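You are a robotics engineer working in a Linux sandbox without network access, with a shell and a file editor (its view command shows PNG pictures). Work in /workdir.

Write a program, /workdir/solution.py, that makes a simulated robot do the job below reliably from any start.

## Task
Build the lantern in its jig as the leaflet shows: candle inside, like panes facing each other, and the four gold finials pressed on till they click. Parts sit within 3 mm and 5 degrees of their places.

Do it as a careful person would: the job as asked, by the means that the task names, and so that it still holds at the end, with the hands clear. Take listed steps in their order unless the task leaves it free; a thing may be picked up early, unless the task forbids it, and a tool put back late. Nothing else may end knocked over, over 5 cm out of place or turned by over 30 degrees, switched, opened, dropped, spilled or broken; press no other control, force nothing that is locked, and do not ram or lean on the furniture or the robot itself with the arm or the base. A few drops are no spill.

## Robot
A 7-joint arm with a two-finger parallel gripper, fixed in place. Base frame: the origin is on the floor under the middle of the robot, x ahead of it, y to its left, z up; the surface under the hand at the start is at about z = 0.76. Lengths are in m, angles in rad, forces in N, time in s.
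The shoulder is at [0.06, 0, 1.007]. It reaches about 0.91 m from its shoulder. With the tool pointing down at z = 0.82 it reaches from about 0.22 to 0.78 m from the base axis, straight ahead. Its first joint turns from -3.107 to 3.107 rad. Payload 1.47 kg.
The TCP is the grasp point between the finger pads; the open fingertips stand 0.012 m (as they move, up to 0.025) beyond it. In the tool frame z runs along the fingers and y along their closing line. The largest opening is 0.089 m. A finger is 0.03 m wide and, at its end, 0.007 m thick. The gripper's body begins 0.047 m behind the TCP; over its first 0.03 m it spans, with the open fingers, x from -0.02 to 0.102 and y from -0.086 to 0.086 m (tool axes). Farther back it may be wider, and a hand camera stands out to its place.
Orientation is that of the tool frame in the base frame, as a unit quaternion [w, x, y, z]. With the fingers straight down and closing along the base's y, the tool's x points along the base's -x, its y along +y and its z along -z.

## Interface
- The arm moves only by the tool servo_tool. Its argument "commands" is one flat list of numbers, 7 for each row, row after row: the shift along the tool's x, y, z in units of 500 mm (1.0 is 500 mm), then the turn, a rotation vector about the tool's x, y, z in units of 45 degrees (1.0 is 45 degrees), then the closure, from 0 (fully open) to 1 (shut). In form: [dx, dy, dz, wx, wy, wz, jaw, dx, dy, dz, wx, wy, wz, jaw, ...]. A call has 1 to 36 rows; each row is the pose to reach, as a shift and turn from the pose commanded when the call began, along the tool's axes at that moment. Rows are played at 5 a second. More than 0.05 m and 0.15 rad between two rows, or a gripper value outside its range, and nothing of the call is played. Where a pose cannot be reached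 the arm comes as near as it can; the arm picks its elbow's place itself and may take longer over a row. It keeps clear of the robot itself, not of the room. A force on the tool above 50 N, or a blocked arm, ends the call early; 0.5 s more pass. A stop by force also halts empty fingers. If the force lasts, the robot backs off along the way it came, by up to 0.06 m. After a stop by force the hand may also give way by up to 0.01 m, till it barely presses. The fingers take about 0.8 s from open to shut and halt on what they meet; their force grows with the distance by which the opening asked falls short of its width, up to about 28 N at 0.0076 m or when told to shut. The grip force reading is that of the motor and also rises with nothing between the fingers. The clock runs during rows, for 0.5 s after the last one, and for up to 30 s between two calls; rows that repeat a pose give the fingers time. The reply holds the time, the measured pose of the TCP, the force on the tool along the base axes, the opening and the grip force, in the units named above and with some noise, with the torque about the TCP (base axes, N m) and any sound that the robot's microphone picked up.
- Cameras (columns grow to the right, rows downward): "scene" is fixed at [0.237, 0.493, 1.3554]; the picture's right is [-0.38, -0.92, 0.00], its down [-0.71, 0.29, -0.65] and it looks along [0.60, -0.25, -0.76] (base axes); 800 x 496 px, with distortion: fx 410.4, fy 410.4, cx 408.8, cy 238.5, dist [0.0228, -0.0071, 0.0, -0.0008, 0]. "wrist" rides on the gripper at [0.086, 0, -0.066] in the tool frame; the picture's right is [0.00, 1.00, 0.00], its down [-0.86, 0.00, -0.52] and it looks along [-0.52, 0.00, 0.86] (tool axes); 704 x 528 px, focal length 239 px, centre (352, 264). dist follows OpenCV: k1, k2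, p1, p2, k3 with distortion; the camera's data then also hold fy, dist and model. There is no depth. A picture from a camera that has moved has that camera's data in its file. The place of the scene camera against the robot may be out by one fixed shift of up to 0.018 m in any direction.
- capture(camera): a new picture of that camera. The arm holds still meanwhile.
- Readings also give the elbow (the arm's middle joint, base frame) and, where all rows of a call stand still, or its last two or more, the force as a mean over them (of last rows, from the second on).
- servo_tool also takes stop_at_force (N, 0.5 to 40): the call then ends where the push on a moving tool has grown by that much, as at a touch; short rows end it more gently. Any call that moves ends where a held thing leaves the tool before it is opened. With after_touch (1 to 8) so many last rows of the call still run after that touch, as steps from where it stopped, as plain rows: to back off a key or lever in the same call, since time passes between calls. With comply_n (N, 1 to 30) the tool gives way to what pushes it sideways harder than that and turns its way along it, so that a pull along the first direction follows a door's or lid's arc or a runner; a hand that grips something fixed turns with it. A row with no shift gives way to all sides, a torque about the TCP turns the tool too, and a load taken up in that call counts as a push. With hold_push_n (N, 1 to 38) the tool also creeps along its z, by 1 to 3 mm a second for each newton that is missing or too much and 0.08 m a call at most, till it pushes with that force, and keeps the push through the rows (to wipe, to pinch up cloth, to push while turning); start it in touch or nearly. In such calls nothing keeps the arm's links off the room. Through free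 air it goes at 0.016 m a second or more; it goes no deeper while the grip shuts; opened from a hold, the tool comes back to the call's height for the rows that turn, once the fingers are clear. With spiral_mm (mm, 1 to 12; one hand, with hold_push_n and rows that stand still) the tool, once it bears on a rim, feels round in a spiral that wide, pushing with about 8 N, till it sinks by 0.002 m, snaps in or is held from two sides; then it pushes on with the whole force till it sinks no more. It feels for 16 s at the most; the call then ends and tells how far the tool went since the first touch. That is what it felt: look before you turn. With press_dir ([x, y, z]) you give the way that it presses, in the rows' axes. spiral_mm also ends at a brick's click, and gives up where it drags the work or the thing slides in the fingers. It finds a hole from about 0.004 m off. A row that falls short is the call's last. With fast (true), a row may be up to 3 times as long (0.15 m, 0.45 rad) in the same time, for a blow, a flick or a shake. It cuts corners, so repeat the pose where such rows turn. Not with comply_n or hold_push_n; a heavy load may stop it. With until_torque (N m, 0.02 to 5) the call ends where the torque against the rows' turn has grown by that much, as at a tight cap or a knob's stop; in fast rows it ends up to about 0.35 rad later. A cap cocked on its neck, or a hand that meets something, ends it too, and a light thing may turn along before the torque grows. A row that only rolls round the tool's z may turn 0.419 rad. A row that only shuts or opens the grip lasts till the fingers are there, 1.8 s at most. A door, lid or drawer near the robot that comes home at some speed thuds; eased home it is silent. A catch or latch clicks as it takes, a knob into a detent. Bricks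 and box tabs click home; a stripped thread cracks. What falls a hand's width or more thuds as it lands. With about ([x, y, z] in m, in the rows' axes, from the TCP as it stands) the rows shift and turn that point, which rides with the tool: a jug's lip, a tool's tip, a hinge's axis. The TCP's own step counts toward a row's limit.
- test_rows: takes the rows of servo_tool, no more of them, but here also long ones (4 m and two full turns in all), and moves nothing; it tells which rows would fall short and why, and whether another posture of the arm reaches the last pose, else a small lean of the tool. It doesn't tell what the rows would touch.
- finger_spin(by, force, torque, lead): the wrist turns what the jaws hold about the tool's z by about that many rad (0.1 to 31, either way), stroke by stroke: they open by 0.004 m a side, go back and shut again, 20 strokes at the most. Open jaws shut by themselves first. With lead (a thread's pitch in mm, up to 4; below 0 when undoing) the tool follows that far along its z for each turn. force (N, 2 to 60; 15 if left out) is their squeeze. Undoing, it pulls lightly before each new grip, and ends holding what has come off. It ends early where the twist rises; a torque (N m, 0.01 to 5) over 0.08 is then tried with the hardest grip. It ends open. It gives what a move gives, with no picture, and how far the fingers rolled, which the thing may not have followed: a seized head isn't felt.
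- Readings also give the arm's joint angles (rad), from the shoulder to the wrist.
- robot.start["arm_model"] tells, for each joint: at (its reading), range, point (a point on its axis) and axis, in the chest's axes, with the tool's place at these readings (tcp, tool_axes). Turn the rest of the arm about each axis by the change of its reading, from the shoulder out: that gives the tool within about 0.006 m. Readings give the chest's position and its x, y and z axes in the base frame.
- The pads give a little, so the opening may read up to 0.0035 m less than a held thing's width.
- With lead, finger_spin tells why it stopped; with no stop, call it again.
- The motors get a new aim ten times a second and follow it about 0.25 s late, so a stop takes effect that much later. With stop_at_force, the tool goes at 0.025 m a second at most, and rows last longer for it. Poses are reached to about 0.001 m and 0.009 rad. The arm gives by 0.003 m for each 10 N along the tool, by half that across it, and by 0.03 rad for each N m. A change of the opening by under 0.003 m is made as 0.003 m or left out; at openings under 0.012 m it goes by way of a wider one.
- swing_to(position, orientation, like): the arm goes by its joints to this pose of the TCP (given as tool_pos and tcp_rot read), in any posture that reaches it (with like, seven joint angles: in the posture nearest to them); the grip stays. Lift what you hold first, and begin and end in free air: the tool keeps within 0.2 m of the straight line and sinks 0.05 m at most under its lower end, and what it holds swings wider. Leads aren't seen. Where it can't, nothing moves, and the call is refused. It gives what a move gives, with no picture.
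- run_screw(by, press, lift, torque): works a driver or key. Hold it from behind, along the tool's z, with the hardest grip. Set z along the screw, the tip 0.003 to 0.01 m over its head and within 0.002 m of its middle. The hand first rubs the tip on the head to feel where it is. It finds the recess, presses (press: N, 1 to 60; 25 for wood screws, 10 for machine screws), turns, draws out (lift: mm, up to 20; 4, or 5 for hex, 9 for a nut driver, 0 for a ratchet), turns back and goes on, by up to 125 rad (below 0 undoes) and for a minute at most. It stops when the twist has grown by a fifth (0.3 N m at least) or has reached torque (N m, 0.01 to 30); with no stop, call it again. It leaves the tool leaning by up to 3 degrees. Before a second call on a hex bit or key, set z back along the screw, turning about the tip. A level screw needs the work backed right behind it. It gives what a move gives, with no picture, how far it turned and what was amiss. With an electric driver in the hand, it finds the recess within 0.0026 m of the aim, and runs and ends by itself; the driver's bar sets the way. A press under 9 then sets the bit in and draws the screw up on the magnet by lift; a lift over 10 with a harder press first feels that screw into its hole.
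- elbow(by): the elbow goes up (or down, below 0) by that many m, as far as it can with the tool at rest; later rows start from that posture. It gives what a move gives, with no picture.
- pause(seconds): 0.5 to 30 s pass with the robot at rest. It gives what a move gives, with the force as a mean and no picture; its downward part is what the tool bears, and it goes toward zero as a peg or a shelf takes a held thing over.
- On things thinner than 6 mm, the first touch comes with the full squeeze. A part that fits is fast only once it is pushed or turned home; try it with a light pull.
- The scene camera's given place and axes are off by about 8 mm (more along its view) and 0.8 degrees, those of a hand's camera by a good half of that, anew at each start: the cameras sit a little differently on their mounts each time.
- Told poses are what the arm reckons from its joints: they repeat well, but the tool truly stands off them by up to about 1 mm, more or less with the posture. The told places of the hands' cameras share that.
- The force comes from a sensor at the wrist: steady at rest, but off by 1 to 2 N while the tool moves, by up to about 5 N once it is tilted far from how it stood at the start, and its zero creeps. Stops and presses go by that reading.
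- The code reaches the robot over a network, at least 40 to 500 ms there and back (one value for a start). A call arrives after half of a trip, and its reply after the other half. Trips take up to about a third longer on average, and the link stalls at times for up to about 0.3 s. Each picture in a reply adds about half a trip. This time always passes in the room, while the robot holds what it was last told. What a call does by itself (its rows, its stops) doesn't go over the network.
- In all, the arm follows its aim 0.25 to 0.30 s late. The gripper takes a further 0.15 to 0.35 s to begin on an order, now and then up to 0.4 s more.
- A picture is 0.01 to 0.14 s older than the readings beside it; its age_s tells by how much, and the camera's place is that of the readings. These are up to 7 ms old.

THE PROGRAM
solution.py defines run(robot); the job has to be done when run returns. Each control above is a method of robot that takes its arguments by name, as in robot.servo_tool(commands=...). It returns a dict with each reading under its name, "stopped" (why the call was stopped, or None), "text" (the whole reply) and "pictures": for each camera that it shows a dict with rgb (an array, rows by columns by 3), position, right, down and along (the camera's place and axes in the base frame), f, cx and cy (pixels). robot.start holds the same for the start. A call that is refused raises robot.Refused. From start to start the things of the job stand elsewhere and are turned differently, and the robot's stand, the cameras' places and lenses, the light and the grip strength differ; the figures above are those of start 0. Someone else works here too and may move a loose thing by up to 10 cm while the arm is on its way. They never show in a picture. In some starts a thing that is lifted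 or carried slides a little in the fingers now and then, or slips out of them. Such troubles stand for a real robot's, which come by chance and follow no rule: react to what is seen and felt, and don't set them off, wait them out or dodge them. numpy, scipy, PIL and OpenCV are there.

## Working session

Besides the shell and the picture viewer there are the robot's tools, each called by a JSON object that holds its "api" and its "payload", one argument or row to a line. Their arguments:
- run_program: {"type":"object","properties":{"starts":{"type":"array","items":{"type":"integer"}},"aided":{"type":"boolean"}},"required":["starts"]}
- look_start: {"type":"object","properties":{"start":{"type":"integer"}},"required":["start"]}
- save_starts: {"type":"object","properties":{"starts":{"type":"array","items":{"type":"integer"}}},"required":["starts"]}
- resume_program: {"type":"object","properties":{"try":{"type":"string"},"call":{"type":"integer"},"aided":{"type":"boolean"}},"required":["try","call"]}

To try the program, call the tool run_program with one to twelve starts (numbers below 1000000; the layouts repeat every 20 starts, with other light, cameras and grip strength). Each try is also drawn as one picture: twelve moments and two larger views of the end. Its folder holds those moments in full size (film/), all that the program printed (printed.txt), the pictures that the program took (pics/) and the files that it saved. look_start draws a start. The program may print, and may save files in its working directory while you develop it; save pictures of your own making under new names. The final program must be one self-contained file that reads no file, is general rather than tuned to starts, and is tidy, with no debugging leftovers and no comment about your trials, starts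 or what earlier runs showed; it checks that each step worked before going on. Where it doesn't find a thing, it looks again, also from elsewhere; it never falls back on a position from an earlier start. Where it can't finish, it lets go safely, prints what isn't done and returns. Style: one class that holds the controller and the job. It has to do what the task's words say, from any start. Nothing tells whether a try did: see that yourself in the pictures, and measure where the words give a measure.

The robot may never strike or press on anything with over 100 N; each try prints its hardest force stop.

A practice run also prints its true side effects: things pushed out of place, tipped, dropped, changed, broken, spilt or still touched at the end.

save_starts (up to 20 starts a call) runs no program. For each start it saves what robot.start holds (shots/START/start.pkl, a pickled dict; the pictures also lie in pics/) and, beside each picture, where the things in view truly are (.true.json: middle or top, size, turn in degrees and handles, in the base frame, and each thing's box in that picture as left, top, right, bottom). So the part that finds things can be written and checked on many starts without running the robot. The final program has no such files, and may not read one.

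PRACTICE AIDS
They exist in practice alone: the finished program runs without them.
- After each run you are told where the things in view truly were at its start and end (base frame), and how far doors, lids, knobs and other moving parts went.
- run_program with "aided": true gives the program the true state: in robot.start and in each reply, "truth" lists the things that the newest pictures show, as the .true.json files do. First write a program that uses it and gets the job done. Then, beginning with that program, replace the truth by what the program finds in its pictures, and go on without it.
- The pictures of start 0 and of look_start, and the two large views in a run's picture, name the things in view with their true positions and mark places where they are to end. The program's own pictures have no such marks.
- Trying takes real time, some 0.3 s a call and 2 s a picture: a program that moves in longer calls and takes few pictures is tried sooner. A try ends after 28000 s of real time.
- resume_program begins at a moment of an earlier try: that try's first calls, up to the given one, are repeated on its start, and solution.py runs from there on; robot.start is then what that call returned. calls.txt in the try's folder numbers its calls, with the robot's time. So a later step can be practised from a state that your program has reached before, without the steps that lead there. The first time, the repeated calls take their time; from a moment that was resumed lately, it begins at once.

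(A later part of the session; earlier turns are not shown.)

View /workdir/v/a.png

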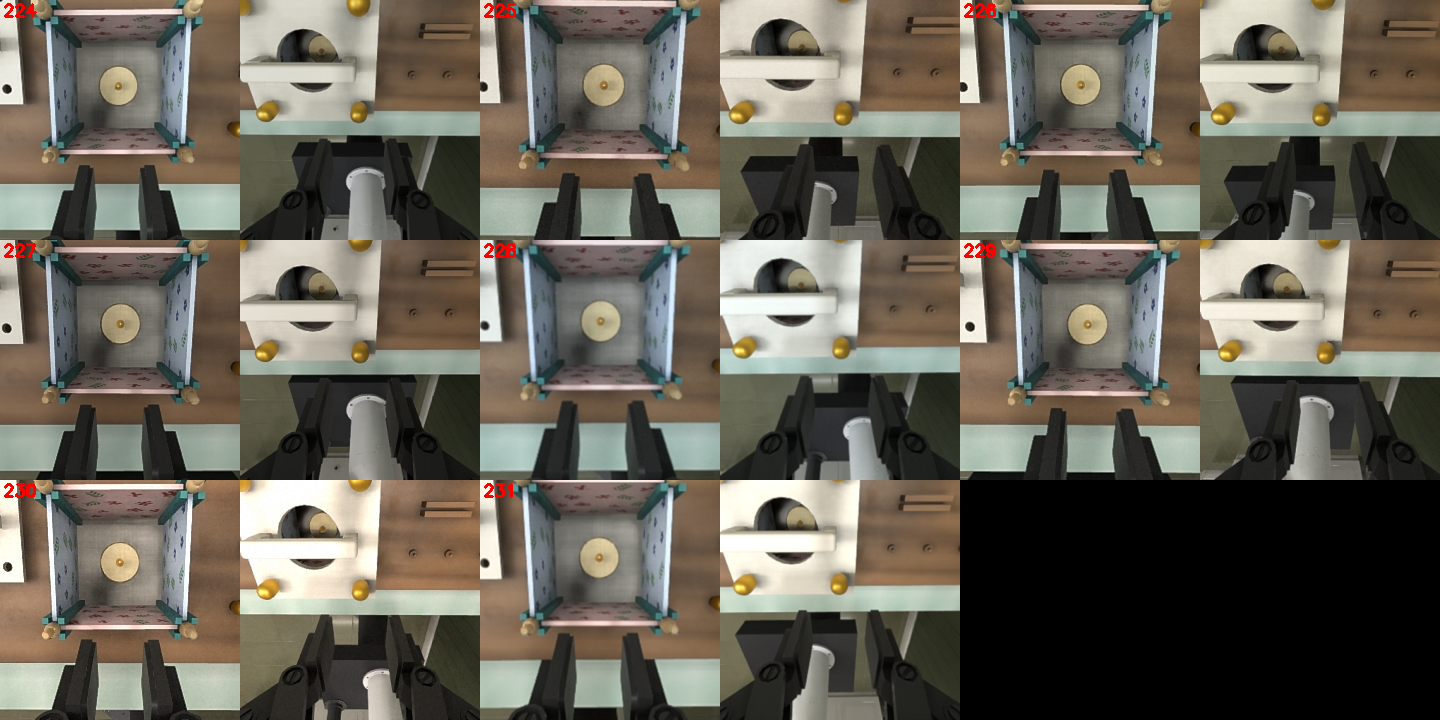

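View /workdir/v/b.png

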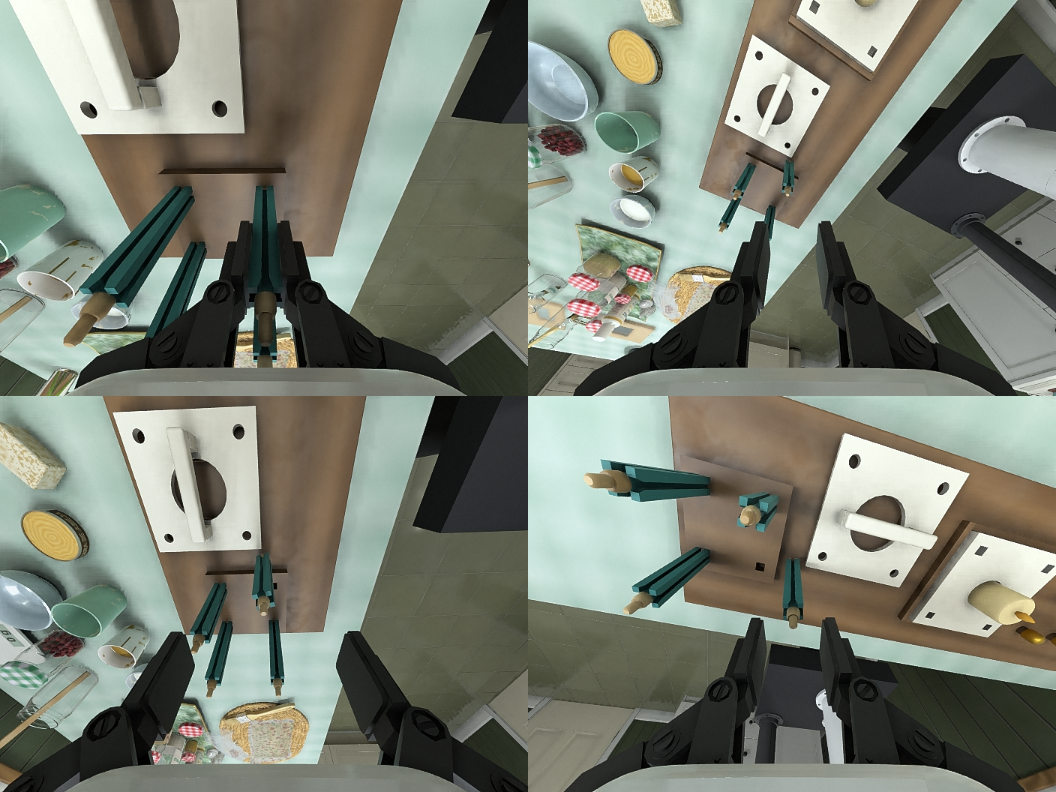

